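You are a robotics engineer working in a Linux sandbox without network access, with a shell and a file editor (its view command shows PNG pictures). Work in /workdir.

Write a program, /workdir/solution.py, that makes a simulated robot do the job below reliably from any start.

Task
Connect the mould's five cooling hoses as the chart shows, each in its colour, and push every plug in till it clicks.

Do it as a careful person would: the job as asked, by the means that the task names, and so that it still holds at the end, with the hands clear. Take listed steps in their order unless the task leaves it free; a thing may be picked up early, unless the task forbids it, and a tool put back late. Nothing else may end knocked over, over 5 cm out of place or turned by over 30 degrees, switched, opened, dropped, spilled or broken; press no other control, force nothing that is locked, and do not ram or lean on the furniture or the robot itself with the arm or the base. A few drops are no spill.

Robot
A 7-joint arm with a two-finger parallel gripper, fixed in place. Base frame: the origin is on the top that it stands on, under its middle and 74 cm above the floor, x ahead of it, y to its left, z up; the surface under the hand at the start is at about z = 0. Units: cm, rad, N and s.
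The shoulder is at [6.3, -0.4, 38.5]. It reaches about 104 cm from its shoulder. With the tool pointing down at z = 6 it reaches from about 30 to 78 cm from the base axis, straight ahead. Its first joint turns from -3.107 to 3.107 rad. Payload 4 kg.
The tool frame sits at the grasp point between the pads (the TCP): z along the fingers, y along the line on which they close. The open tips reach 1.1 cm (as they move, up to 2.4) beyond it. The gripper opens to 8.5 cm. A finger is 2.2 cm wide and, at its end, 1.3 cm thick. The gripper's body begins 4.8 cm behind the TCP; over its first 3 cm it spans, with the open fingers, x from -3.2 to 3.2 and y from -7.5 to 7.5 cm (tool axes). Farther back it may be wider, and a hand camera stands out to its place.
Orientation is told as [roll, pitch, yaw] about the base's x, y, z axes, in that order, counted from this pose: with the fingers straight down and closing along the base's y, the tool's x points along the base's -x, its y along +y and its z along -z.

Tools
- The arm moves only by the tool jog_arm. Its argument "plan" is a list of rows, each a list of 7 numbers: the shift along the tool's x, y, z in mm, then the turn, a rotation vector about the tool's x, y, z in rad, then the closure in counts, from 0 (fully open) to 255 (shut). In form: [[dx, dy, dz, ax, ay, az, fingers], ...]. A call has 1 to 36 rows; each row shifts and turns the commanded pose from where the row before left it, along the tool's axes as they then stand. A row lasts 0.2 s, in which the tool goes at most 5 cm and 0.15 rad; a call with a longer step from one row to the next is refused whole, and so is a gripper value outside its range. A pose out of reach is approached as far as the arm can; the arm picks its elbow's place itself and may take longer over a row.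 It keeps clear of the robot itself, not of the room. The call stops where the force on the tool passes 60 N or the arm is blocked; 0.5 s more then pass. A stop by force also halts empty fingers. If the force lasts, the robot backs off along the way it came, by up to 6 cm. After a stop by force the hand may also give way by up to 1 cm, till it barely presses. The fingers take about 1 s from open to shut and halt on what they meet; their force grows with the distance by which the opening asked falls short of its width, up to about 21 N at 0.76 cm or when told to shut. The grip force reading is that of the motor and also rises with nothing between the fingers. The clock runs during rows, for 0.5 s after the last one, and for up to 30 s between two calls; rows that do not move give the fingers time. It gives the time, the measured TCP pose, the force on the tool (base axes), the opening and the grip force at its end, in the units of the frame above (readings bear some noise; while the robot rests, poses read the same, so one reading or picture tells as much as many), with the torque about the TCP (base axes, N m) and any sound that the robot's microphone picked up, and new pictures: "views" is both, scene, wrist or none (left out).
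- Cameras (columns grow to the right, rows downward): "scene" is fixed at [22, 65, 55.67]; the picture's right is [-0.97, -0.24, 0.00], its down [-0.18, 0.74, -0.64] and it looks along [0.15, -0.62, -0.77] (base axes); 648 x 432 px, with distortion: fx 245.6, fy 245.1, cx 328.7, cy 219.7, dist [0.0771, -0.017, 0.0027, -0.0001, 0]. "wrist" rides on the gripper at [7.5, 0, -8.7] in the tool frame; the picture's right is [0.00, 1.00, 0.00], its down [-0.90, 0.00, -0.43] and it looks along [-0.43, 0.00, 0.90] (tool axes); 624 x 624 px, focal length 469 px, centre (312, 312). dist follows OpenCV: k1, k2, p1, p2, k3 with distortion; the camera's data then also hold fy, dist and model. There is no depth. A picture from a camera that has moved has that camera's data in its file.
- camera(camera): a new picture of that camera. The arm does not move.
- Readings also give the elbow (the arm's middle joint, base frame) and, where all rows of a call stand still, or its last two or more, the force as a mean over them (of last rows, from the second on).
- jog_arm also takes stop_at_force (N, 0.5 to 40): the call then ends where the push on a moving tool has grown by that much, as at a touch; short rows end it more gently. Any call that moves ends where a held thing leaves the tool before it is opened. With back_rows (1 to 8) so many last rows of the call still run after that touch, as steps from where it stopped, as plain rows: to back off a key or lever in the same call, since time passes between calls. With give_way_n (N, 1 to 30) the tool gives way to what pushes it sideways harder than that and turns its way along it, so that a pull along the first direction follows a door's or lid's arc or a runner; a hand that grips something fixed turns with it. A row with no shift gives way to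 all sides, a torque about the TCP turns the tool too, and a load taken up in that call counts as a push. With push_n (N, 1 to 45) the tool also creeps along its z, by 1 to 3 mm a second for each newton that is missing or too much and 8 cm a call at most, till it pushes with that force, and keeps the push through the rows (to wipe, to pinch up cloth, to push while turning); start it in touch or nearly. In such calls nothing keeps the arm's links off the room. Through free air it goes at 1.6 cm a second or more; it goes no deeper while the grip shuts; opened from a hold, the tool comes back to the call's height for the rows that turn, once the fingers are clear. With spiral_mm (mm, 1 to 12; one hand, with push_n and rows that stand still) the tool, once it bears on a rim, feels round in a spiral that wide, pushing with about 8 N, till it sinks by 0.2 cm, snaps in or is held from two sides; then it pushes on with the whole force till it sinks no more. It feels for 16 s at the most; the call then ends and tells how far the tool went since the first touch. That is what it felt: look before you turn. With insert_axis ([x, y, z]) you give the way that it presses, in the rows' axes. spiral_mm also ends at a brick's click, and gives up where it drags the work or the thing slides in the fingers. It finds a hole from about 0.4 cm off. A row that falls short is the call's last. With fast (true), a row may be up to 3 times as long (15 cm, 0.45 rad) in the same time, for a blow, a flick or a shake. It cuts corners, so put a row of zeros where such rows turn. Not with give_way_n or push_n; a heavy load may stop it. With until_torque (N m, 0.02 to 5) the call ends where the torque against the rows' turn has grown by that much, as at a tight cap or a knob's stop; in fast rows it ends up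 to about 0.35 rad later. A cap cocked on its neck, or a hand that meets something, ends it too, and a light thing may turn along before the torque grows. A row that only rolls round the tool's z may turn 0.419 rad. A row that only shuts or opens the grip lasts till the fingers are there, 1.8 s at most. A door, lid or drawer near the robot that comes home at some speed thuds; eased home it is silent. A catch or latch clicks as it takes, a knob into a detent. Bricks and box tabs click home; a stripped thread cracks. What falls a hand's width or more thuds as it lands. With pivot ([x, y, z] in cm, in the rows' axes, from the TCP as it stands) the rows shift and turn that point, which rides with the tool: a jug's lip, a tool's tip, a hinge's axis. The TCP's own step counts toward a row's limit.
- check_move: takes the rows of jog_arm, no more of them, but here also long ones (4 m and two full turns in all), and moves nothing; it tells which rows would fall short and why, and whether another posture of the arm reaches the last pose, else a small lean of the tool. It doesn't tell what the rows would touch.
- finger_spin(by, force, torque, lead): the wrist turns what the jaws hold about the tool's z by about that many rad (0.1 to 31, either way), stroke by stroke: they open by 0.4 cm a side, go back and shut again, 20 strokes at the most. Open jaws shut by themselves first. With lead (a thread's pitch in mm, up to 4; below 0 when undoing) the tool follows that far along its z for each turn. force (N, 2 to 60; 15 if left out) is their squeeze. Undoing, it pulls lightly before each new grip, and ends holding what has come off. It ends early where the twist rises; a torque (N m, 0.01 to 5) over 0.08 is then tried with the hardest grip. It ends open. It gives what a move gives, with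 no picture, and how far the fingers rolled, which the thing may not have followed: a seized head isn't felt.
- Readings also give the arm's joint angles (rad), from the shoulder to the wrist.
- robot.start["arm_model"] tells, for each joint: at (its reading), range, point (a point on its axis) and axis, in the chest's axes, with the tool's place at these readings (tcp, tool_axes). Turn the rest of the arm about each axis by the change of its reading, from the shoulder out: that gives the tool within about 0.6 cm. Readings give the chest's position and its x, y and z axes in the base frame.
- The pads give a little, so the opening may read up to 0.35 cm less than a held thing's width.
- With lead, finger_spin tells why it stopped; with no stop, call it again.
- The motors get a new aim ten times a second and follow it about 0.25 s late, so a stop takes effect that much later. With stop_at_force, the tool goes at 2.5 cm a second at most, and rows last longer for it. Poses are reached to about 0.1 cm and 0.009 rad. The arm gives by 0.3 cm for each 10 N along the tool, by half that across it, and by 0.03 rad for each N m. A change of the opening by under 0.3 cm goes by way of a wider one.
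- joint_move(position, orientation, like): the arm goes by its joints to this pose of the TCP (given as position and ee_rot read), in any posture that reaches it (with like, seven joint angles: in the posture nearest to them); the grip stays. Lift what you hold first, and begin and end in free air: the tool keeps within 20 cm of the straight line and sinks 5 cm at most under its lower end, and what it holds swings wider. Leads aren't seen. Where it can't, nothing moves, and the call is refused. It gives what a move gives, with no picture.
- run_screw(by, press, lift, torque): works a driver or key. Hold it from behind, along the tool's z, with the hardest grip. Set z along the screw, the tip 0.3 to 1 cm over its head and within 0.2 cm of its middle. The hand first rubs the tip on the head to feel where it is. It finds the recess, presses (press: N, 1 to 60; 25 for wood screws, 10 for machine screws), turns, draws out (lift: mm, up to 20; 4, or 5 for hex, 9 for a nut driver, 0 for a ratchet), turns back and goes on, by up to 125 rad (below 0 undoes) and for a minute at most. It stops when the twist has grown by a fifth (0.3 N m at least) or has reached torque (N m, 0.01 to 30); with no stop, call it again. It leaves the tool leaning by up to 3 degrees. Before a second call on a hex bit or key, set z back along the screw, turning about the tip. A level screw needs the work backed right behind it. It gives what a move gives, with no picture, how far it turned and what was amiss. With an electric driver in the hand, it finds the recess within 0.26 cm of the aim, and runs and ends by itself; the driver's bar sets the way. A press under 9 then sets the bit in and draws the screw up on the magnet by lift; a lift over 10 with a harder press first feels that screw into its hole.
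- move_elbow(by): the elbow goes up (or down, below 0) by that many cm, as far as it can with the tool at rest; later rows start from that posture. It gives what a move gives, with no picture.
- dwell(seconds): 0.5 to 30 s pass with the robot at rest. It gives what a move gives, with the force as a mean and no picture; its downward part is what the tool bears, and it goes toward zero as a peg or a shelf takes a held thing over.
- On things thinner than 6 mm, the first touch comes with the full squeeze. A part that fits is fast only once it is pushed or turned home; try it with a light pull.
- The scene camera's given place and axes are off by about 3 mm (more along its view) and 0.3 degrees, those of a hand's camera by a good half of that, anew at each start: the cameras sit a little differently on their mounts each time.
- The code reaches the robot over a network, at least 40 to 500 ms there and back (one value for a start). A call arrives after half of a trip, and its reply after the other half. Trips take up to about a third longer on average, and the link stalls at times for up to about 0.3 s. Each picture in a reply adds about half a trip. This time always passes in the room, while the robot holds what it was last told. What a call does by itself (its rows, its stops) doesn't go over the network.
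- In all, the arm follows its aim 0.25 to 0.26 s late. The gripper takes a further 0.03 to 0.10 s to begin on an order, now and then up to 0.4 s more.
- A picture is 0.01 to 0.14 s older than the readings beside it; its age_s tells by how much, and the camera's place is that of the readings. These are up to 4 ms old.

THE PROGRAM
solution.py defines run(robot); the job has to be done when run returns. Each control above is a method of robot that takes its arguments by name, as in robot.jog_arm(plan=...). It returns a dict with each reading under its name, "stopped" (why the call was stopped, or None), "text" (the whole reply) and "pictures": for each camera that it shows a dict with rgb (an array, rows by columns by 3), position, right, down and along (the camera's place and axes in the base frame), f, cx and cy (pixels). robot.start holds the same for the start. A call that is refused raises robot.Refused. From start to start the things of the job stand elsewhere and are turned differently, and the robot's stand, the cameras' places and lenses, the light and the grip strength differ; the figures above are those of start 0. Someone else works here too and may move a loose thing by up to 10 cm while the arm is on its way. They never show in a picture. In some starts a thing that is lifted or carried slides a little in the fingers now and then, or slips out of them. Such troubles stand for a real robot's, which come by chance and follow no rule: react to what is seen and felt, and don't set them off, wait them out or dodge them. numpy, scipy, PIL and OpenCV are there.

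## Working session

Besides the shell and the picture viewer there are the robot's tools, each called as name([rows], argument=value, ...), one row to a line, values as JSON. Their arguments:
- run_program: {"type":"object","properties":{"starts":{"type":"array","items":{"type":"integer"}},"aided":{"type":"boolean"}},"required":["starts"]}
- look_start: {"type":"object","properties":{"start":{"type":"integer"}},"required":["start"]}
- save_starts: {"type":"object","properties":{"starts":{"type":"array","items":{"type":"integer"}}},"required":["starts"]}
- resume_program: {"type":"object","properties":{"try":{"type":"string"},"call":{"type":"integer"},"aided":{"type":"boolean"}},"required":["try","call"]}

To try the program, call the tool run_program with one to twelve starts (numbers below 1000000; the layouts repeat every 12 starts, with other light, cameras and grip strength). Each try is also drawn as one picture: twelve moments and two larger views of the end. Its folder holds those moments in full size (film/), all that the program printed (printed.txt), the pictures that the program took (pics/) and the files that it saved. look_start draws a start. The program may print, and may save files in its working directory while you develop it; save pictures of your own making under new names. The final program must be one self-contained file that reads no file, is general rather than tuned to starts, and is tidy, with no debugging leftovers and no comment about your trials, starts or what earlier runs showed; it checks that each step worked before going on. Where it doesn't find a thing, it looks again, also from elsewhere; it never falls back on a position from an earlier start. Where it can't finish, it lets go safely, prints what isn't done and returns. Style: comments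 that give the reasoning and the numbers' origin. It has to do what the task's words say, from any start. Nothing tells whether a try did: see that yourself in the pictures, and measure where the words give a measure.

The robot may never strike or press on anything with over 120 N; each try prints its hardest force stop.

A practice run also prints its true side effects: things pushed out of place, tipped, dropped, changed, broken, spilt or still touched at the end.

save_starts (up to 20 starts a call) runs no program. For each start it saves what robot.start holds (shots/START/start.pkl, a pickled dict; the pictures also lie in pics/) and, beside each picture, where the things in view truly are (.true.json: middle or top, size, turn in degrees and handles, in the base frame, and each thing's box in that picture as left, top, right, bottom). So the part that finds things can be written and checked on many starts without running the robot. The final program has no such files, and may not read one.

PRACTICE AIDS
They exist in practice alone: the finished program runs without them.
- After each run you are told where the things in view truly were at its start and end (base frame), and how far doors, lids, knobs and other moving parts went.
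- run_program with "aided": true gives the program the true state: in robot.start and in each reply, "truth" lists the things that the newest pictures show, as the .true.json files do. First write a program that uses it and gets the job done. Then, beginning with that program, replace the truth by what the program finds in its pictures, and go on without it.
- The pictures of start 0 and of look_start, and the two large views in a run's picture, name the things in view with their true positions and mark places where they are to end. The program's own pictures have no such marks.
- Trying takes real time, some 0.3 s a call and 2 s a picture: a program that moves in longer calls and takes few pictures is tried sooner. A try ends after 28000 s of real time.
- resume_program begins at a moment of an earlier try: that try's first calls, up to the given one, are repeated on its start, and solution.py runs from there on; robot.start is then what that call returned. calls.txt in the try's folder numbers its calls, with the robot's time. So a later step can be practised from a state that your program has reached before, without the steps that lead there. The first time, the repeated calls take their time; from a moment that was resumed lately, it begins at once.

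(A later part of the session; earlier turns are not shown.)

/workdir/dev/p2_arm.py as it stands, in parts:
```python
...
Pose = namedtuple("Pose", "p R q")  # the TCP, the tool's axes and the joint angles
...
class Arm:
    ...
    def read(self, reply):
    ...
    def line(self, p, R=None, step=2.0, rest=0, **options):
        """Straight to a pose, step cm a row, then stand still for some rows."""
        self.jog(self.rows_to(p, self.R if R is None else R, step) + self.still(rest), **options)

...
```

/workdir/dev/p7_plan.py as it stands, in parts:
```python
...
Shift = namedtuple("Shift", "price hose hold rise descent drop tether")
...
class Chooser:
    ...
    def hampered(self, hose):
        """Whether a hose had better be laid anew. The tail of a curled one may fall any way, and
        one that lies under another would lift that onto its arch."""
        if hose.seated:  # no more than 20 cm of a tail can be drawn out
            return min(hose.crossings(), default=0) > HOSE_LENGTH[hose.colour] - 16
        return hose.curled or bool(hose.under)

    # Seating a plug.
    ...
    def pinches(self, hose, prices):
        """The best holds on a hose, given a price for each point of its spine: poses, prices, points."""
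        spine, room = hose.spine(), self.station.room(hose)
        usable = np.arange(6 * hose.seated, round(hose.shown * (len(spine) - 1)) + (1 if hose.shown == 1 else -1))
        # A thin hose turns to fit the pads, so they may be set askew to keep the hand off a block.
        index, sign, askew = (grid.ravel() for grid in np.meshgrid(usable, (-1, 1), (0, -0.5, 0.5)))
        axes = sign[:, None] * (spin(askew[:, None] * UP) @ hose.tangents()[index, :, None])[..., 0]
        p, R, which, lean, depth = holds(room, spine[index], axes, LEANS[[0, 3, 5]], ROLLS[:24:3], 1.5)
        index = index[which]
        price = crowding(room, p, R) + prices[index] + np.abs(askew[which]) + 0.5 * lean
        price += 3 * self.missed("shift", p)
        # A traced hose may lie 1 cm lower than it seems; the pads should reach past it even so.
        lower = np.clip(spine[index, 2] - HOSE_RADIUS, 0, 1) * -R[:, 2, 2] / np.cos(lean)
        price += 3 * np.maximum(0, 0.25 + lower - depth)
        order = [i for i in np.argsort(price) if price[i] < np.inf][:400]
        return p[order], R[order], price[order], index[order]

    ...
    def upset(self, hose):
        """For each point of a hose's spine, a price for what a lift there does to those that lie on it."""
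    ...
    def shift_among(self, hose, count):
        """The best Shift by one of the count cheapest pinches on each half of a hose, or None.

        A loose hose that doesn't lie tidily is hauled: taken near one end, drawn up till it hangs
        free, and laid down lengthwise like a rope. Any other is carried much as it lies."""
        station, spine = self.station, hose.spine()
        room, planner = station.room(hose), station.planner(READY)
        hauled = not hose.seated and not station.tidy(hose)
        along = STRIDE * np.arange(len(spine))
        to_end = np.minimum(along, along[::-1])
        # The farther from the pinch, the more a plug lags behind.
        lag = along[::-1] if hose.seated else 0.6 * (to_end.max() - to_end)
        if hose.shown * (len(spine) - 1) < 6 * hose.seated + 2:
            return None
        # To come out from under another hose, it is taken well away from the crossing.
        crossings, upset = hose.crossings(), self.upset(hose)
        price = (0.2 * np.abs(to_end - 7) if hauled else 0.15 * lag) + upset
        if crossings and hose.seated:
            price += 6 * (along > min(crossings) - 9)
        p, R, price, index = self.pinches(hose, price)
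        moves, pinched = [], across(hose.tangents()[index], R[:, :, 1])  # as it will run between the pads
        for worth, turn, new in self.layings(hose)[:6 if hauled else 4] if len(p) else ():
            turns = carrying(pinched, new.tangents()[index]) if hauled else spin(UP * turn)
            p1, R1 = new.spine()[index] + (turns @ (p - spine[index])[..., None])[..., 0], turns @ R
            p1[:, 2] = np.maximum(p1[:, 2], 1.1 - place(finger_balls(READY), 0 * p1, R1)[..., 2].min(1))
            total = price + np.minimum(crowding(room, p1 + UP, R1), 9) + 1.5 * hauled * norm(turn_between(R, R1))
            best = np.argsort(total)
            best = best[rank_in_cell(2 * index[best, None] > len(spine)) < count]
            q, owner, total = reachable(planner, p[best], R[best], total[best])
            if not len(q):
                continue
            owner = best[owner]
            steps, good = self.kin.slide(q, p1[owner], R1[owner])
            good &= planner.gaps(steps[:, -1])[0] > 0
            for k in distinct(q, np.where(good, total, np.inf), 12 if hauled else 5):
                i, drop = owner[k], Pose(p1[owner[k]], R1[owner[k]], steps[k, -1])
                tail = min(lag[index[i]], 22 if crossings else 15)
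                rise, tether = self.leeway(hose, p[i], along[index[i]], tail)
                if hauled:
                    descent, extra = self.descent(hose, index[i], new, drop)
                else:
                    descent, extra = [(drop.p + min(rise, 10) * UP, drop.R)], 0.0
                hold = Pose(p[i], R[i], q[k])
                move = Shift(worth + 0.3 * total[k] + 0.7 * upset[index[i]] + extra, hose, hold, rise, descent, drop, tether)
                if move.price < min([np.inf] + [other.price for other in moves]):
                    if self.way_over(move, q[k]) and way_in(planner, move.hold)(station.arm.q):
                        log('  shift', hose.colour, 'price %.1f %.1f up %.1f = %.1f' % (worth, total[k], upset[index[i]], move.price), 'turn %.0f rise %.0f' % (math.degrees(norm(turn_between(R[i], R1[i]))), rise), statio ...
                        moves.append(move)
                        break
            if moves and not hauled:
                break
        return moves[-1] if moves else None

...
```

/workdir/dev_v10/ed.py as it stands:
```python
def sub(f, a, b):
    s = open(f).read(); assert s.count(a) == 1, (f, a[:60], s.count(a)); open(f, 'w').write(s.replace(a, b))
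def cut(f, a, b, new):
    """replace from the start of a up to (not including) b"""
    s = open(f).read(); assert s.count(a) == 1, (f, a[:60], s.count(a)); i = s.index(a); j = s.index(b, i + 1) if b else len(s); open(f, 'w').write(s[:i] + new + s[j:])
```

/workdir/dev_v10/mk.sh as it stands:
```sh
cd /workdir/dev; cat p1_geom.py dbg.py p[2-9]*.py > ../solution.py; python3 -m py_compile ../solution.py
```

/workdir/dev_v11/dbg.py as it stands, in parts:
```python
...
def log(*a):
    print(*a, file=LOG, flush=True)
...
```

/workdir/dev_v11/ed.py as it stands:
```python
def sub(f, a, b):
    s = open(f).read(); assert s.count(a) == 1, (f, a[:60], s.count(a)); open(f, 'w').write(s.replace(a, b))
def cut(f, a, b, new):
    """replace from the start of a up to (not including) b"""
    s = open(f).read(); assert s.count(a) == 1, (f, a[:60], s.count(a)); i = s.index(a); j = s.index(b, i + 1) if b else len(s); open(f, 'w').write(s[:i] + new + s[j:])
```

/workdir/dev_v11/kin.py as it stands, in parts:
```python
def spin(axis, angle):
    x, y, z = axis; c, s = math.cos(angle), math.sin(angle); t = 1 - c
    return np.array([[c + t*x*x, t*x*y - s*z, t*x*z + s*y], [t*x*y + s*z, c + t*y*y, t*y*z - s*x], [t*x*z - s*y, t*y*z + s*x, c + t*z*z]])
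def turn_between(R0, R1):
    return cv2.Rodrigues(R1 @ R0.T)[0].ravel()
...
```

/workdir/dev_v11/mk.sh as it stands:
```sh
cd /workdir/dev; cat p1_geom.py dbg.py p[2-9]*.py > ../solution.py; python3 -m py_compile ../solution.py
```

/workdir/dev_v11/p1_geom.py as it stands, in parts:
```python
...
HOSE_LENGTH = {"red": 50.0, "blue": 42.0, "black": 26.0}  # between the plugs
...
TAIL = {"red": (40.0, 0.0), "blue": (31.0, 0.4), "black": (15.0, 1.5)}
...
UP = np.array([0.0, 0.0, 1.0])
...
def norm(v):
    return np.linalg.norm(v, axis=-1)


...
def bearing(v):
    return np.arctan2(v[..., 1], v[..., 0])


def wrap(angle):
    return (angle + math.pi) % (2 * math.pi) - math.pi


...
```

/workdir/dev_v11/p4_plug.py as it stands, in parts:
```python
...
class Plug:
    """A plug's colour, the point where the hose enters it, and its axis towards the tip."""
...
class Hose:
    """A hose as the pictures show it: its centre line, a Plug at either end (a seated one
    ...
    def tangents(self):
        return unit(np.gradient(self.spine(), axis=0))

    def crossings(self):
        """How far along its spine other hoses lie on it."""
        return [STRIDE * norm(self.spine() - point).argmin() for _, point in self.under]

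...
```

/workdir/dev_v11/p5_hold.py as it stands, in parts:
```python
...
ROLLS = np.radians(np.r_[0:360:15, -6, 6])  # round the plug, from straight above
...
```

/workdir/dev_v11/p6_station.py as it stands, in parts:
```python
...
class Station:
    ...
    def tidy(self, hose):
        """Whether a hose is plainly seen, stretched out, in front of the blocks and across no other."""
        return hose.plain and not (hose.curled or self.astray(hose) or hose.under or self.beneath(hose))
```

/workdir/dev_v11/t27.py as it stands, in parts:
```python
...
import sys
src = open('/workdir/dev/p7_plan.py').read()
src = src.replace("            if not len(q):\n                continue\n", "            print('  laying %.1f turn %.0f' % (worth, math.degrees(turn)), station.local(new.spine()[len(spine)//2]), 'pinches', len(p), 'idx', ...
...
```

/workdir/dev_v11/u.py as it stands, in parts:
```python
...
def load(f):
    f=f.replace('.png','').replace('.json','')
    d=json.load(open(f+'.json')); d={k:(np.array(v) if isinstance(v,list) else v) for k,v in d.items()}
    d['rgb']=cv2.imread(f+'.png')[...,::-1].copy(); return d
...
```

View /tmp/m.jpg

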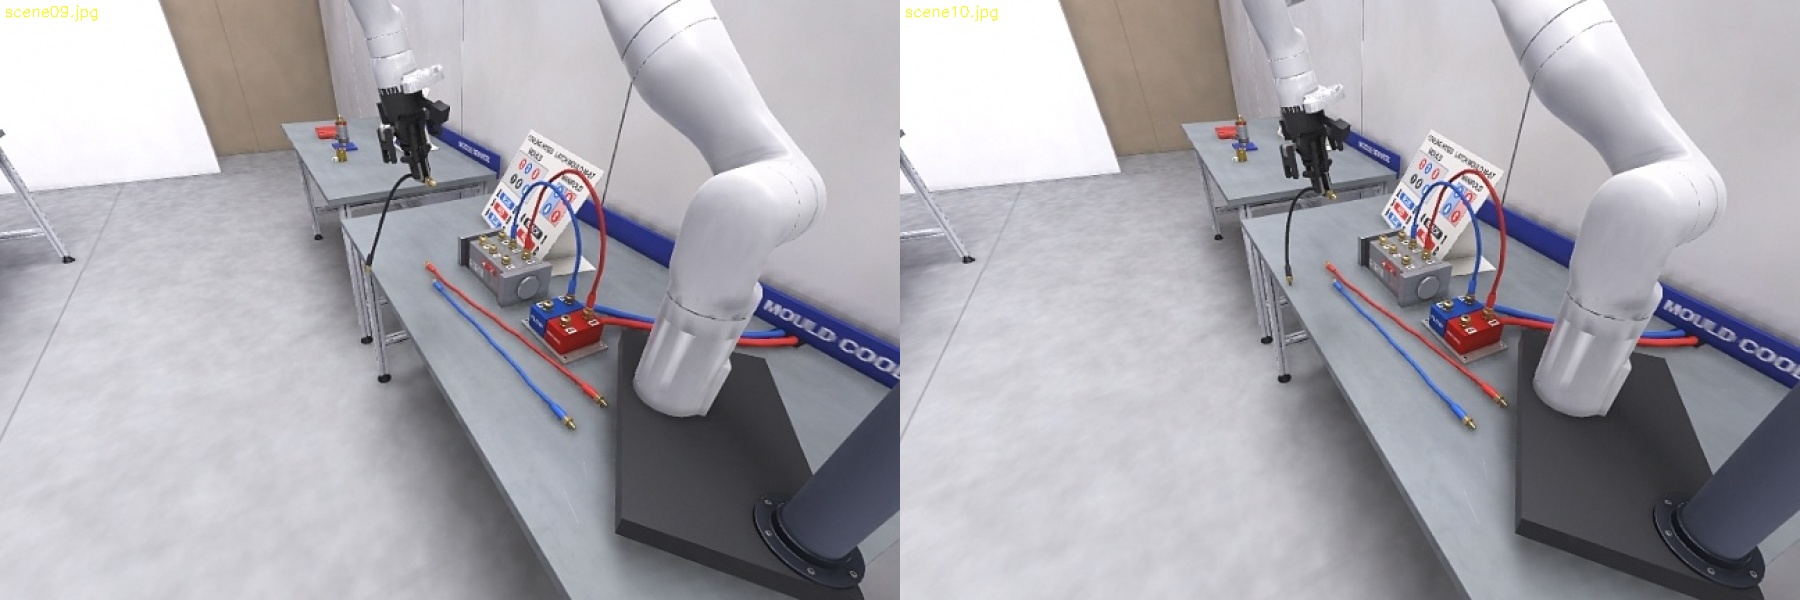

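```bash
cd /workdir; awk '$2>80 && $2<900 {printf "%s:%d:%s ", $1,$2,substr($4,1,3)}' runs/050_start162/calls.txt | cut -c1-5000; echo; grep -h -E "^(CONNECT|SHIFT|HEARD|TROUBLE|HELD|  side|  shift)" runs/047_start138/log.txt | cut -c1-150 | head -24;  sed -n '/^def spine/,+8p;/    def spine/,+16p' dev/p4_plug.py; grep -n STRIDE dev/p4_plug.py | head -3
```

```text
33:81:joi 34:81:cam 35:84:joi 36:84:cam 37:87:jog 38:90:jog 39:91:jog 40:92:jog 41:97:jog 42:100:joi 43:103:joi 44:106:joi 45:108:joi 46:108:cam 47:110:jog 48:111:jog 49:113:jog 50:115:jog 51:116:jog 52:117:jog 53:118:jog 54:122:jog 55:126:jog 56:128:jog 57:131:jog 58:132:jog 59:134:jog 60:139:jog 61:148:jog 62:151:joi 63:152:joi 64:154:jog 65:154:cam 66:158:joi 67:161:joi 68:161:cam 69:165:joi 70:167:joi 71:167:cam 72:170:joi 73:173:joi 74:174:joi 75:175:cam 76:180:jog 77:182:joi 78:185:joi 79:186:joi 80:187:cam 81:189:joi 82:189:cam 83:192:jog 84:195:jog 85:196:jog 86:197:jog 87:202:jog 88:204:joi 89:206:joi 90:208:joi 91:209:joi 92:210:cam 93:212:jog 94:213:jog 95:214:jog 96:218:jog 97:223:jog 98:224:jog 99:228:jog 100:229:jog 101:231:jog 102:236:jog 103:245:jog 104:249:joi 105:251:joi 106:252:jog 107:253:cam 108:257:joi 109:258:joi 110:258:cam 111:263:joi 112:267:joi 113:268:joi 114:268:cam 115:271:joi 116:273:joi 117:273:cam 118:280:jog 119:282:joi 120:285:joi 121:290:joi 122:290:cam 123:293:joi 124:295:joi 125:295:cam 126:298:jog 127:301:jog 128:303:jog 129:308:jog 130:311:joi 131:314:joi 132:316:joi 133:318:joi 134:318:cam 135:320:jog 136:322:jog 137:323:jog 138:327:jog 139:331:jog 140:332:jog 141:336:jog 142:338:jog 143:339:jog 144:344:jog 145:354:jog 146:357:joi 147:359:joi 148:361:jog 149:361:cam 150:365:joi 151:366:joi 152:366:cam 153:371:joi 154:375:joi 155:376:joi 156:376:cam 157:379:joi 158:381:joi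 159:381:cam 160:387:jog 161:390:joi 162:391:joi 163:393:jog 164:396:jog 165:397:jog 166:399:jog 167:404:jog 168:406:jog 169:407:joi 170:409:jog 171:410:joi 172:413:jog 173:414:joi 174:417:jog 175:418:joi 176:421:jog 177:422:joi 178:425:jog 179:426:joi 180:428:jog 181:429:joi 182:431:jog 183:432:joi 184:436:jog 185:438:jog 186:440:jog 187:449:jog 188:452:joi 189:455:joi 190:457:joi 191:459:jog 192:459:cam 193:463:joi 194:464:joi 195:464:cam 196:469:joi 197:473:joi 198:474:joi 199:475:cam 200:477:joi 201:479:joi 202:479:cam 203:486:jog 204:487:joi 205:490:joi 206:492:joi 207:494:joi 208:497:jog 209:500:jog 210:501:jog 211:502:jog 212:506:jog 213:507:jog 214:508:joi 215:509:jog 216:510:joi 217:511:jog 218:513:joi 219:514:jog 220:515:joi 221:517:jog 222:518:joi 223:519:jog 224:520:joi 225:522:jog 226:523:joi 227:524:jog 228:525:joi 229:528:jog 230:530:jog 231:531:jog 232:541:jog 233:545:joi 234:547:joi 235:549:joi 236:551:joi 237:553:jog 238:553:cam 239:557:joi 240:558:joi 241:558:cam 242:563:joi 243:567:joi 244:568:joi 245:568:cam 246:571:joi 247:573:joi 248:573:cam 249:578:jog 250:582:joi 251:586:joi 252:593:joi 253:595:joi 254:595:cam 255:598:jog 256:601:jog 257:602:jog 258:603:jog 259:608:jog 260:611:joi 261:613:joi 262:617:joi 263:619:joi 264:619:cam 265:622:jog 266:623:jog 267:624:jog 268:628:jog 269:632:jog 270:634:jog 271:637:jog 272:638:jog 273:639:jog 274:641:jog 275:642:jog 276:643:jog 277:645:jog 278:647:jog 279:648:jog 280:650:jog 281:654:jog 282:655:jog 283:661:jog 284:671:jog 285:674:joi 286:676:joi 287:678:jog 288:678:cam 289:682:joi 290:684:joi 291:684:cam 292:687:joi 293:689:joi 294:689:cam 295:692:joi 296:696:joi 297:698:joi 298:699:cam 299:705:jog 300:708:joi 301:711:joi 302:714:joi 303:717:jog 304:719:jog 305:721:jog 306:722:jog 307:726:jog 308:727:jog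 309:728:joi 310:729:jog 311:730:joi 312:731:jog 313:732:joi 314:733:jog 315:734:joi 316:736:jog 317:737:joi 318:738:jog 319:739:joi 320:740:jog 321:741:joi 322:742:jog 323:743:joi 324:746:jog 325:748:jog 326:749:jog 327:759:jog 328:766:joi 329:771:joi 330:773:jog 331:773:cam 332:777:joi 333:780:joi 334:780:cam 335:783:joi 336:786:joi 337:786:cam 338:789:joi 339:792:joi 340:793:joi 341:794:cam 342:799:joi 343:801:joi 344:801:cam 345:804:joi 346:808:joi 347:808:cam 348:815:joi 349:816:joi 350:817:cam 351:820:joi 352:823:joi 353:825:joi 354:825:cam 355:832:jog 356:835:joi 357:837:joi 358:840:joi 359:842:joi 360:845:joi 361:848:jog 362:850:jog 363:852:jog 364:853:jog 365:859:jog 366:860:jog 367:861:joi 368:864:jog 369:865:joi 370:868:jog 371:869:joi 372:872:jog 373:873:joi 374:876:jog 375:877:joi 376:880:jog 377:881:joi 378:884:jog 379:885:joi 380:886:jog 381:887:joi 382:892:jog 383:893:jog 384:895:jog 

CONNECT red 0 5 price 6.8 risk 1.7 lean 45
  side 60 fall 146
  shift red price 2.2 1.6 up 0.0 = 2.6 turn 110 rise 5 [-38.75  19.81   2.68] -> [27.22 20.58  2.92]
SHIFT red
CONNECT red 1 D price 1.4 risk 0.0 lean 45
  side 90 fall -0
CONNECT blue 0 B price 3.6 risk 0.4 lean 45
  side 105 fall 40
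CONNECT blue 1 3 price 1.5 risk 0.5 lean 35
  side 90 fall 180
  shift red price 0.8 2.9 up 1.5 = 2.7 turn 8 rise 36 [14.77 14.67  2.6 ] -> [17.35 14.    2.95] haul 32 [-41.  -0.  49.] extra 0.0 tilt 0.00
  shift black price 2.8 2.2 up 0.0 = 3.4 turn 5 rise 5 [-2.14 11.05  2.56] -> [-2.62 23.46  3.03] haul 4 [-17.  -0.  25.] extra 0.0 tilt 0.00
SHIFT red
CONNECT red 0 2 price 6.7 risk 1.4 lean 45
  side 75 fall 150
  shift red price 0.8 2.0 up 0.0 = 1.4 turn 14 rise 10 [-17.19  14.7    4.34] -> [-12.46  19.54   4.34]
SHIFT red
CONNECT red 1 C price 2.7 risk 0.6 lean 45
  side 60 fall -10
CONNECT black 0 1 price 2.2 risk 0.4 lean 45
  side 135 fall 52
CONNECT black 1 4 price 0.4 risk 0.0 lean 45
  side 90 fall 0
CONNECT blue 1 6 price 2.4 risk 0.1 lean 45
    def spine(self):
        """Points about a stride apart from sleeve to sleeve, as many for all hoses of a colour."""
        line = resample(np.r_[[self.plugs[0].at(2.2)], self.line, [self.plugs[1].at(2.2)]], 0.1)
        return line[np.linspace(0, len(line) - 1, round(HOSE_LENGTH[self.colour] / STRIDE) + 4).astype(int)]

    def tangents(self):
        return unit(np.gradient(self.spine(), axis=0))

    def crossings(self):
        """How far along its spine other hoses lie on it."""
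        return [STRIDE * norm(self.spine() - point).argmin() for _, point in self.under]

    def body(self):
        """Balls (x, y, z, radius) that fill the hose and its plugs."""
        s = np.array([0.6, 1.3, 2.0, 2.7, 3.5, 4.3, 5.0])
        line = resample(self.line, 0.5)
        return np.concatenate([np.c_[line, np.full(len(line), HOSE_RADIUS)]] + [
187:STRIDE = 1.5  # of a traced hose
234:    strides = round(HOSE_LENGTH[plug.colour] / STRIDE)
273:        return line[np.linspace(0, len(line) - 1, round(HOSE_LENGTH[self.colour] / STRIDE) + 4).astype(int)]
```

View /workdir/runs/050_start162/film.png

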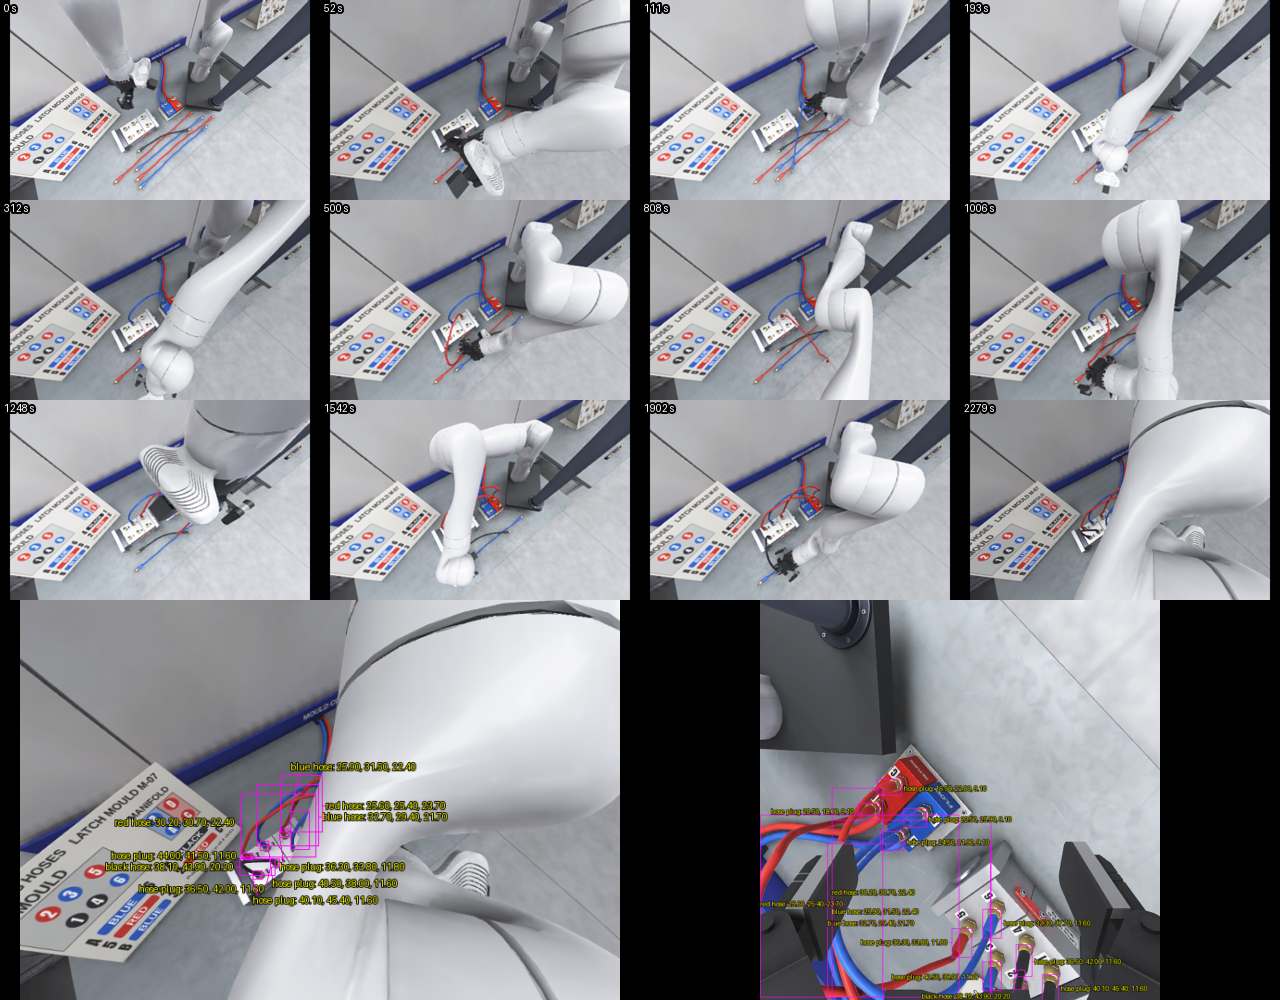

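```bash
cd /workdir; sed -n '/^class Hose/,/^def find_hoses/p' dev/p4_plug.py; cat > /tmp/a.py <<'E'
exec(open('/workdir/dev/off.py').read())
import glob
for run in (31, 35, 36, 41, 47, 49):
  for d in sorted(glob.glob('/workdir/runs/%03d_start*' % run)):
    n = int(d.split('start')[1]); L = open(d + '/log.txt').read().split('\n'); k = 0
    for i, l in enumerate(L):
        if l.startswith('survey '): k = int(l.split()[1])
        if l.startswith(('CONNECT', 'SHIFT')) and l.split()[1] != 'black':
            try: s = pickle.load(open(d + '/survey%02d.pkl' % k, 'rb'))
            except Exception: continue
            H = [Hose(h[0], [Plug(**p) for p in h[1]], *h[2:]) for h in s['hoses']]
            H = [h for h in H if h.seated == 1 and h.colour == l.split()[1]]
            if not H: continue
            h = H[0]; way = (h.plugs[1].back - h.plugs[0].back) * [1, 1, 0]
            ang = math.degrees(wrap(bearing(h.plugs[1].axis) - bearing(way)))
            rest = []
            for m in L[i + 1:]:
                if m.startswith('survey '): break
                if m.startswith(('HELD', 'HEARD', 'TROUBLE', '  side')): rest.append(m.strip()[:22])
            if abs(ang) > 35 or h.curled or len(rest) > 1: print(run, n, 'L%d' % (n % 12), k, l[:18], 'dist %.0f ang %.0f' % (norm(way), ang), 'curled' * h.curled, rest)
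E
OMP_NUM_THREADS=1 python3 /tmp/a.py
```

```text
class Hose:
    """A hose as the pictures show it: its centre line, a Plug at either end (a seated one
    first), a price that tells how poorly they show it, and the share of it that they bear out.
    under lists the loose hoses that lie on it, each with the point where it does."""

    def __init__(self, line, plugs, price, shown=1.0):
        self.line, self.plugs, self.price, self.shown, self.under = line, plugs, price, shown, []
        self.colour, self.seated = plugs[0].colour, sum(plug.socket is not None for plug in plugs)
        self.plain = price < SURE and min(plug.score for plug in plugs) > 0.45
        self.curled = norm(line[-1] - line[0]) < 0.55 * HOSE_LENGTH[self.colour] and not self.seated

    def moved(self, p, R):
        return Hose(self.line @ R.T + p, [plug.moved(p, R) for plug in self.plugs], self.price)

    def spine(self):
        """Points about a stride apart from sleeve to sleeve, as many for all hoses of a colour."""
        line = resample(np.r_[[self.plugs[0].at(2.2)], self.line, [self.plugs[1].at(2.2)]], 0.1)
        return line[np.linspace(0, len(line) - 1, round(HOSE_LENGTH[self.colour] / STRIDE) + 4).astype(int)]

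    def tangents(self):
        return unit(np.gradient(self.spine(), axis=0))

    def crossings(self):
        """How far along its spine other hoses lie on it."""
        return [STRIDE * norm(self.spine() - point).argmin() for _, point in self.under]

    def body(self):
        """Balls (x, y, z, radius) that fill the hose and its plugs."""
        s = np.array([0.6, 1.3, 2.0, 2.7, 3.5, 4.3, 5.0])
        line = resample(self.line, 0.5)
        return np.concatenate([np.c_[line, np.full(len(line), HOSE_RADIUS)]] + [
            np.c_[plug.at(s), np.where(s < HEX_END, 0.8, NIPPLE_RADIUS)] for plug in self.plugs])


def seated(colour, name, sockets):
    """The plug that is home in a socket: its hex rests on the mouth."""
    return Plug(colour, sockets[name] + HEX_END * UP, -UP, 0.85, name)


def curve(plugs, bulge):
    """A hose that leaves both plugs in line with them, as a Bezier curve; bulge sets its length."""
    t = np.linspace(0, 1, 25)[:, None]
    a, b, c, d = plugs[0].back, plugs[0].at(-bulge), plugs[1].at(-bulge), plugs[1].back
    return (1 - t) ** 3 * a + 3 * t * (1 - t) * ((1 - t) * b + t * c) + t ** 3 * d


def guessed(plugs):
    """The hose between two plugs as it would run by itself."""
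    length = HOSE_LENGTH[plugs[0].colour]
    lines = [curve(plugs, bulge) for bulge in np.linspace(0.1, 0.8, 22) * length]
    return Hose(min(lines, key=lambda line: abs(norm(np.diff(line, axis=0)).sum() - length)), plugs, 0.5)


def drooping(plug, way):
    """The hose from a seated plug as it would come to rest towards a level direction."""
    span, dip = TAIL[plug.colour]
    back = plug.back * [1, 1, 0] + span * way + (0.8 + 5 * math.sin(dip)) * UP
    return guessed([plug, Plug(plug.colour, back, way * math.cos(dip) - UP * math.sin(dip))])


def loose_plugs(views, sockets):
    """The plugs that are in no socket, the plainest first. Guesses at the same spot are fitted once."""
    tried, plugs = [], []
    for guess in plug_guesses(views, sockets):
        again = any(p.colour == guess.colour and p.apart(guess) < 1.5 for p in tried)
        taken = any(p.score > 0.7 and norm(p.at(3.8) - guess.at(3.8)) < 1.2 for p in tried)
        if len(tried) < 22 and not (again or taken):
            tried.append(fit_plug(views, guess, ROUGH))
    for plug in sorted(tried, key=lambda p: -p.score):
        if plug.score > 0.4 and all(norm(plug.at(3.8) - other.at(3.8)) > 1.1 for other in plugs):
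            plugs.append(plug)
    return plugs


def far_plug(views, colour, ways, prices):
    """The plug that best ends one of the traced ways; its score is 0 where none is seen."""
    # The strides don't measure the length exactly, so it may sit a little either way.
    way, shift = np.repeat(np.arange(len(ways)), 5), np.tile([-1.6, -0.8, 0, 0.8, 1.6], len(ways))
    axis = unit(ways[way, -1] - ways[way, -3])
    back = ways[way, -3] + shift[:, None] * axis
    best = (plug_scores(views, colour, back, axis, 0.45) - 4 * prices[way]).argmax()
    far = fit_plug(views, Plug(colour, back[best], axis[best]), ROUGH)
    return far if far.score > 0.3 else Plug(colour, ways[way[best], -3], axis[best])


def doubt(plugs):
    """What poorly seen plugs add to a hose's price; a plain one scores about 0.85."""
    return 0.2 * sum(0.85 - plug.score for plug in plugs)


def hose_options(views, room, plug, ends, known):
    """The hose from a plug to each of the ends that it may have; known if there is but one."""
    ways, prices = trace(views, plug, room, ends[0] if known else None)
    if not known:
        far = far_plug(views, plug.colour, ways, prices)
        ends = ends + [far] * all(far.apart(end) > 2 for end in ends)
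    for end in ends:
        miss = np.maximum(0, norm(ways[:, -3] - end.back) - 1.2)
        miss += norm(unit(ways[:, -1] - ways[:, -3]) - end.axis)
        best = (prices + 0.05 * miss).argmin()
        if miss[best] < 4:
            line = np.r_[ways[best, :-3], [end.back]]
            price = prices[best] + 0.05 * miss[best] + doubt([plug, end])
            shown = np.cumsum(0.45 - trail_price(views, plug.colour, line)).argmax() / (len(line) - 1)
            yield Hose(line[::-1], [end, plug], price) if end.socket else Hose(line, [plug, end], price, shown)


def seen_again(views, hose):
    """A hose of the last look, priced by the new pictures; a fresh trace is to be preferred."""
    plugs = [plug if plug.socket else fit_plug(views, plug, ROUGH[1:]) for plug in hose.plugs]
    price = trail_price(views, hose.colour, hose.line).mean() + doubt(plugs) + 0.12
    return Hose(hose.line, plugs, min(price, 0.48) if hose.seated == 2 else price)


def lying_on(views, hose, other):
    """The points at which another hose lies on this one."""
    line, points = resample(hose.spine(), 0.3), resample(other.spine(), 0.3)
    apart, index = cKDTree(points[:, :2]).query(line[:, :2])
    near = np.flatnonzero(apart < HOSE_RADIUS)
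    for some in np.split(near, np.flatnonzero(np.diff(near) > 8) + 1) if len(near) else ():
        mine, its = line[some], points[index[some]]
        # A crossing shows the upper hose's colour. Of twins only the traced heights tell, which
        # are good to about 0.3 cm, so a crossing that may be either way counts.
        shown = share(views, other.colour, its) - share(views, hose.colour, mine)
        if np.mean(its[:, 2] - mine[:, 2] + 3 * shown * (other.colour != hose.colour)) > -0.2:
            yield mine.mean(0)


def find_hoses(views, room, sockets, home, before):Traceback (most recent call last):
  File "/tmp/a.py", line 20, in <module>
    if abs(ang) > 35 or h.curled or len(rest) > 1: print(run, n, 'L%d' % (n % 12), k, l[:18], 'dist %.0f ang %.0f' % (norm(way), ang), 'curled' * h.curled, rest)
                                                                                                                                       ~~~~~~~~~^~~~~~~~~~
TypeError: can't multiply sequence by non-int of type 'numpy.bool'
```

```bash
cd /workdir; sed -i "s/'curled' \* h.curled/'curled' * bool(h.curled)/" /tmp/a.py; OMP_NUM_THREADS=1 python3 /tmp/a.py
```

```text
31 36 L0 5 CONNECT red 1 D pr dist 40 ang 3  ['HEARD thud at 542.9', 'side 90 fall 0']
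31 36 L0 11 SHIFT blue dist 8 ang 160  []
31 39 L3 10 CONNECT blue 1 6 p dist 29 ang -37  ['side 90 fall -180']
31 41 L5 16 CONNECT blue 1 A p dist 28 ang 43  ['side 90 fall 0']
31 42 L6 14 CONNECT blue 1 A p dist 27 ang -46  ['side 90 fall -0']
31 45 L9 9 CONNECT blue 1 A p dist 28 ang 43  ['side 90 fall -0']
31 46 L10 10 CONNECT red 1 2 pr dist 40 ang 10  ['side 90 fall 170', "TROUBLE the plug didn'"]
31 47 L11 3 CONNECT blue 1 3 p dist 30 ang -34  ['side 90 fall 180', 'TROUBLE the plug has s']
31 47 L11 8 CONNECT red 1 2 pr dist 42 ang -3  ['HEARD thud at 670.6', 'side 90 fall 170']
35 48 L0 8 CONNECT blue 1 A p dist 29 ang -37  ['side 90 fall 0']
35 53 L5 11 CONNECT blue 1 A p dist 28 ang -45  ['side 90 fall -0']
35 54 L6 9 CONNECT blue 1 A p dist 26 ang -56  ['side 90 fall -0']
35 55 L7 5 SHIFT red dist 35 ang -42  []
36 60 L0 9 CONNECT blue 1 A p dist 29 ang -35  ['side 90 fall 0']
36 64 L4 9 CONNECT blue 1 6 p dist 32 ang -8  ['side 90 fall -180', "TROUBLE the plug didn'", 'HELD BACK']
36 64 L4 10 CONNECT blue 1 6 p dist 21 ang -87  ['side 90 fall -180']
36 68 L8 4 CONNECT blue 1 B p dist 26 ang -44  ['side 90 fall -0']
36 71 L11 3 CONNECT blue 1 3 p dist 29 ang -5  ['side 90 fall 180', 'TROUBLE the plug has s']
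41 103 L7 5 CONNECT red 1 5 pr dist 35 ang -80  ['side 90 fall 180']
41 107 L11 3 CONNECT blue 1 3 p dist 28 ang -5  ['side 90 fall 180', 'TROUBLE the plug has s']
41 97 L1 6 CONNECT blue 1 B p dist 29 ang 22  ['side 75 fall -0', 'TROUBLE the plug has s']
47 132 L0 8 CONNECT blue 1 A p dist 28 ang -40  ['side 90 fall -0']
47 135 L3 7 CONNECT red 1 D pr dist 23 ang -67  ['side 90 fall 0']
47 138 L6 13 CONNECT blue 1 A p dist 29 ang -34  ['side 90 fall -0', 'HEARD pop at 1358.0', "TROUBLE the plug isn't"]
47 139 L7 6 SHIFT red dist 40 ang -42  []
49 145 L1 5 CONNECT blue 1 3 p dist 36 ang -6  ['side 90 fall 180', 'TROUBLE the plug has s']
49 150 L6 3 SHIFT red dist 14 ang 147  []
49 150 L6 4 CONNECT red 1 D pr dist 14 ang 119  ['side 75 fall 0']
```

```bash
cd /workdir; cat > /tmp/b.py <<'E'
import glob, sys
for d in sorted(glob.glob('/workdir/runs/%s_start*' % sys.argv[1])):
    L = [l.split() for l in open(d + '/calls.txt') if l[0].isdigit()]; t = [0] + [float(l[1]) for l in L]; dt = [b - a for a, b in zip(t, t[1:])]
    out = []
    for i, l in enumerate(L):
        if l[3] == 'jog_arm' and 9.1 < dt[i] < 10.0 and i + 1 < len(L) and L[i - 1][3] == 'jog_arm' and L[i + 1][3] != 'jog_arm':
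            j = i
            while L[j - 1][3] == 'jog_arm': j -= 1
            out.append('%.1f(%d)' % (dt[i - 1], i - j))
    print(d[-3:], *out)
E
python3 /tmp/b.py 050
```

```text
156 4.6(10) 4.7(10) 5.4(10) 4.7(10) 4.6(10) 4.7(10) 4.6(14) 4.6(10) 1.4(3) 4.6(10) 4.7(10)
157 4.9(10) 4.9(13) 1.7(5) 4.8(10) 4.1(3) 1.8(3) 5.1(10) 4.8(10) 4.9(10) 4.9(10) 4.8(10) 1.8(3) 4.8(10) 4.9(10)
158 4.9(10) 1.6(3) 4.9(10) 4.9(10) 4.8(10) 4.8(10) 4.8(10) 4.8(10) 4.8(10) 1.8(3) 4.9(10) 4.9(11)
159 4.7(22) 4.6(10) 4.6(10) 1.4(3) 4.6(10) 4.6(10) 4.6(10) 1.3(5) 4.6(10) 1.5(3) 4.5(10) 4.6(10) 1.4(3) 4.6(10)
160 4.8(10) 1.6(3) 4.9(10) 4.8(10) 4.9(14) 4.9(10) 5.7(16) 4.9(10) 4.9(10) 4.9(10) 4.9(10)
161 4.6(10) 4.6(10) 4.6(10) 4.6(10) 1.5(5) 4.5(10) 4.6(10) 1.5(5) 4.6(10) 4.6(10) 4.6(10) 4.5(13)
162 4.8(14) 4.8(10) 4.8(10) 1.6(3) 1.6(3) 5.7(19) 1.6(3) 1.6(3) 1.6(3) 4.9(10) 1.6(5) 4.9(10) 4.8(10) 1.6(5) 4.9(10) 4.4(1) 4.4(1) 1.6(3) 4.8(10) 4.8(10) 4.8(10)
163 4.7(10) 4.7(10) 1.5(5) 4.7(10) 1.5(3) 4.8(10) 1.4(5) 4.7(10) 4.7(10) 4.8(10) 4.7(10) 1.5(3) 4.7(10) 4.7(10)
164 4.7(10) 4.6(10) 4.6(10) 4.6(10) 4.6(10) 4.6(10) 4.6(10) 4.6(10)
165 4.8(10) 4.8(10) 4.8(10) 4.8(10) 5.0(10) 4.9(26) 4.9(10) 4.9(10) 4.0(8) 4.0(8) 4.0(8)
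166 4.6(10) 4.6(10) 4.6(10) 4.5(10) 4.6(10) 1.3(3) 4.6(10) 4.6(10) 4.6(10) 4.7(10) 4.5(10)
167 1.8(5) 4.9(10) 4.1(3) 4.9(10) 5.0(10) 4.9(10) 4.9(10) 4.9(38) 4.9(10) 4.9(10) 1.7(3) 4.9(10) 4.9(10)
```

```bash
cd /workdir; cat > /tmp/e.py <<'E'
from ed import *
sub('p7_plan.py', '''        index, sign, askew = (grid.ravel() for grid in np.meshgrid(usable, (-1, 1), (0, -0.5, 0.5)))
''', '''        # A plug wouldn't go between them then, and it takes up the spine's last three points.
        index, sign, askew = (grid.ravel() for grid in np.meshgrid(usable, (-1, 1), (0, -0.5, 0.5)))
        fits = (askew == 0) | (np.minimum(index, len(spine) - 1 - index) >= 3)
        index, sign, askew = index[fits], sign[fits], askew[fits]
''')
sub('p4_plug.py', '''        self.curled = norm(line[-1] - line[0]) < 0.55 * HOSE_LENGTH[self.colour] and not self.seated
''', '''        span = TAIL[self.colour][0] if self.seated else HOSE_LENGTH[self.colour]  # if it lay straight
        self.curled = norm((line[-1] - line[0])[:2]) < 0.6 * span
''')
sub('p7_plan.py', '''        """Whether a hose had better be laid anew. The tail of a curled one may fall any way, and
        one that lies under another would lift that onto its arch."""
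        if hose.seated:  # no more than 20 cm of a tail can be drawn out
            return min(hose.crossings(), default=0) > HOSE_LENGTH[hose.colour] - 16
        return hose.curled or bool(hose.under)
''', '''        """Whether a hose had better be laid anew. A curled one may fall any way or wind round the
        hand, and one that lies under another would lift that onto its arch."""
        if hose.seated:  # no more than 20 cm of a tail can be drawn out
            return hose.curled or min(hose.crossings(), default=0) > HOSE_LENGTH[hose.colour] - 16
        return hose.curled or bool(hose.under)
''')
sub('p7_plan.py', '''        free, and laid down lengthwise like a rope. Any other is carried much as it lies."""''',
'''        free, and laid down lengthwise like a rope. A curled tail is turned straight by the hand.
        Any other hose is carried much as it lies."""''')
sub('p7_plan.py', '''        hauled = not hose.seated and not station.tidy(hose)
''', '''        hauled = not hose.seated and not station.tidy(hose)
        anew = hauled or hose.curled
''')
sub('p7_plan.py', '''new.tangents()[index]) if hauled else spin(UP * turn)''', '''new.tangents()[index]) if anew else spin(UP * turn)''')
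sub('p7_plan.py', '''9) + 1.5 * hauled * norm(turn_between(R, R1))''', '''9) + 1.5 * anew * norm(turn_between(R, R1))''')
sub('p7_plan.py', '''                hold = Pose(p[i], R[i], q[k])
                move = Shift(worth + 0.3 * total[k] + 0.7 * upset[index[i]] + extra, hose, hold, rise, descent, drop, tether)
''', '''                extra += worth + 0.3 * total[k] + 0.7 * upset[index[i]]
                move = Shift(extra, hose, Pose(p[i], R[i], q[k]), rise, descent, drop, tether)
''')
E
(cd dev; PYTHONPATH=. python3 /tmp/e.py); sh dev/mk.sh; export OMP_NUM_THREADS=1; python3 /tmp/n.py -v 49,152,5 49,147,8 47,135,10 47,140,8 49,150,2 49,150,3 49,150,4 47,135,7 2>&1 | grep -v prove | cut -c1-200
```

```text
  shift red price 0.9 3.3 up 2.0 = 3.2 turn 5 rise 36 [ 4.5  13.28  2.72] -> [ 0.85 17.    3.08] haul 31 [-39.5   0.   47.5] extra 3.2 tilt 0.00
  shift red price 1.1 2.7 up 1.8 = 3.2 turn 8 rise 36 [ 6.43 13.1   2.5 ] -> [ 9.85 20.    2.95] haul 32 [-41.   0.  49.] extra 3.2 tilt 0.00
  shift black price 1.4 7.2 up 0.0 = 3.7 turn 36 rise 5 [-11.92   9.28   2.66] -> [-3.47 20.    2.78] haul 11 [-6.7 -0.  14.7] extra 3.7 tilt 0.35
SHIFT r10 price 3.2 rise 36 [ 6. 13.  2.] [10. 20.  3.] 6s
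  shift blue price 0.4 4.8 up 3.2 = 4.5 turn 2 rise 35 [-36.46   9.28   2.72] -> [-30.45  17.     3.01] haul 29 [30.9  0.  38.9] extra 4.5 tilt 0.70
SHIFT b8 price 4.5 rise 35 [-36.   9.   3.] [-30.  17.   3.] 5s
  shift blue price 0.4 3.1 up 1.5 = 2.8 turn 2 rise 29 [-36.41   9.2    2.73] -> [-30.45  17.     3.01] haul 29 [30.9 -0.  38.9] extra 2.8 tilt 0.70
SHIFT b8 price 2.8 rise 29 [-36.   9.   3.] [-30.  17.   3.] 6s
CONNECT b15 0 6 price 1.9 risk 0.1 4s
L6 2 5 k13/r13@-13 k13/b17@-23 =>   shift red price 2.2 4.4 up 0.0 = 3.5 turn 110 rise 11 [-22.26   5.65  15.95] -> [ 8.22 10.01 15.95]
SHIFT r6* price 3.5 rise 11 [-22.   6.  16.] [ 8. 10. 16.] 1s
L6 3 5 k13/r13@-10 k13/b17@-22 =>   shift red price 0.8 4.3 up 0.0 = 2.1 turn 35 rise 12 [12.47  9.19 15.26] -> [11.63 10.39  9.02]
SHIFT r5* price 2.1 rise 12 [12.  9. 15.] [12. 10.  9.] 1s
  shift red price 1.7 5.6 up 0.0 = 3.4 turn 67 rise 12 [ 6.58 13.25 15.4 ] -> [10.89  9.11 10.57]
SHIFT r8* price 3.4 rise 12 [ 7. 13. 15.] [11.  9. 11.] 1s
  shift red price 1.2 0.8 up 0.0 = 1.5 turn 12 rise 5 [-4.56 20.7   2.57] -> [27.88 21.45  2.8 ]
SHIFT r8* price 1.5 rise 5 [-5. 21.  3.] [28. 21.  3.] 2s
```

```bash
cd /workdir; cat > /tmp/e.py <<'E'
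from ed import *
sub('p7_plan.py', '''        price = (0.2 * np.abs(to_end - 7) if hauled else 0.15 * lag) + upset
''', '''        price = (0.2 * np.abs(to_end - 7) if hauled else (0.6 if hose.curled else 0.15) * lag) + upset
''')
sub('p7_plan.py', '''LEANS[[0, 3, 5]], ROLLS[:24:3], 1.5)''', '''LEANS[[0, 3, 5]], ROLLS[:24], 1.5)''')
sub('p7_plan.py', """'extra %.1f tilt %.2f' % (extra, norm(""", """'tilt %.2f' % (norm(""")
E
(cd dev; PYTHONPATH=. python3 /tmp/e.py); sh dev/mk.sh; export OMP_NUM_THREADS=1; python3 /tmp/n.py -v 49,152,5 49,147,8 47,135,10 47,140,8 49,150,2 49,150,3 49,150,4 47,135,7 2>&1 | grep -v prove | cut -c1-200
```

```text
  shift red price 0.9 3.3 up 2.0 = 3.2 turn 5 rise 36 [ 4.5  13.28  2.72] -> [ 0.85 17.    3.08] haul 31 [-39.5   0.   47.5] tilt 0.00
  shift red price 1.1 2.7 up 1.8 = 3.2 turn 8 rise 36 [ 6.43 13.1   2.5 ] -> [ 9.85 20.    2.95] haul 32 [-41.   0.  49.] tilt 0.00
  shift black price 1.4 4.8 up 0.0 = 3.0 turn 11 rise 5 [-16.52  10.09   3.26] -> [-7.85 20.6   3.4 ] haul 7 [ 9.7  0.  17.7] tilt 0.35
SHIFT k9 price 3.0 rise 5 [-17.  10.   3.] [-8. 21.  3.] 6s
  shift blue price 0.4 4.8 up 3.2 = 4.5 turn 2 rise 35 [-36.46   9.28   2.72] -> [-30.45  17.     3.01] haul 29 [30.9  0.  38.9] tilt 0.70
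  shift black price 0.5 5.0 up 0.0 = 2.2 turn 7 rise 5 [-16.55   7.44   3.25] -> [-15.35  17.52   3.4 ] haul 18 [17.2  0.  25.2] tilt 0.35
SHIFT k8 price 2.2 rise 5 [-17.   7.   3.] [-15.  18.   3.] 5s
  shift blue price 0.4 3.1 up 1.5 = 2.8 turn 2 rise 29 [-36.41   9.2    2.73] -> [-30.45  17.     3.01] haul 29 [30.9 -0.  38.9] tilt 0.70
  shift black price 0.5 5.1 up 0.0 = 2.0 turn 26 rise 5 [-13.01   7.87   3.27] -> [-12.08  17.52   3.42] haul 15 [15.5  0.  23.5] tilt 0.00
SHIFT k8 price 2.0 rise 5 [-13.   8.   3.] [-12.  18.   3.] 5s
CONNECT b15 0 6 price 1.9 risk 0.1 4s
L6 2 5 k13/r13@-13 k13/b17@-23 =>   shift red price 2.2 1.7 up 0.0 = 2.7 turn 110 rise 8 [-32.02  14.47   4.35] -> [19.87 16.12  4.35]
SHIFT r6* price 2.7 rise 8 [-32.  14.   4.] [20. 16.  4.] 4s
L6 3 5 k13/r13@-10 k13/b17@-22 =>   shift red price 0.8 8.8 up 0.0 = 3.4 turn 138 rise 8 [ 7.24 11.06  3.9 ] -> [22.26 17.03  3.44]
SHIFT r5* price 3.4 rise 8 [ 7. 11.  4.] [22. 17.  3.] 3s
  shift red price 1.7 10.4 up 0.0 = 4.8 turn 144 rise 8 [-1.79 14.23  4.5 ] -> [21.12 16.54  3.29]
SHIFT r8* price 4.8 rise 8 [-2. 14.  4.] [21. 17.  3.] 3s
  shift red price 1.2 0.8 up 0.0 = 1.5 turn 12 rise 5 [-4.56 20.7   2.57] -> [27.88 21.45  2.8 ]
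SHIFT r8* price 1.5 rise 5 [-5. 21.  3.] [28. 21.  3.] 4s
```

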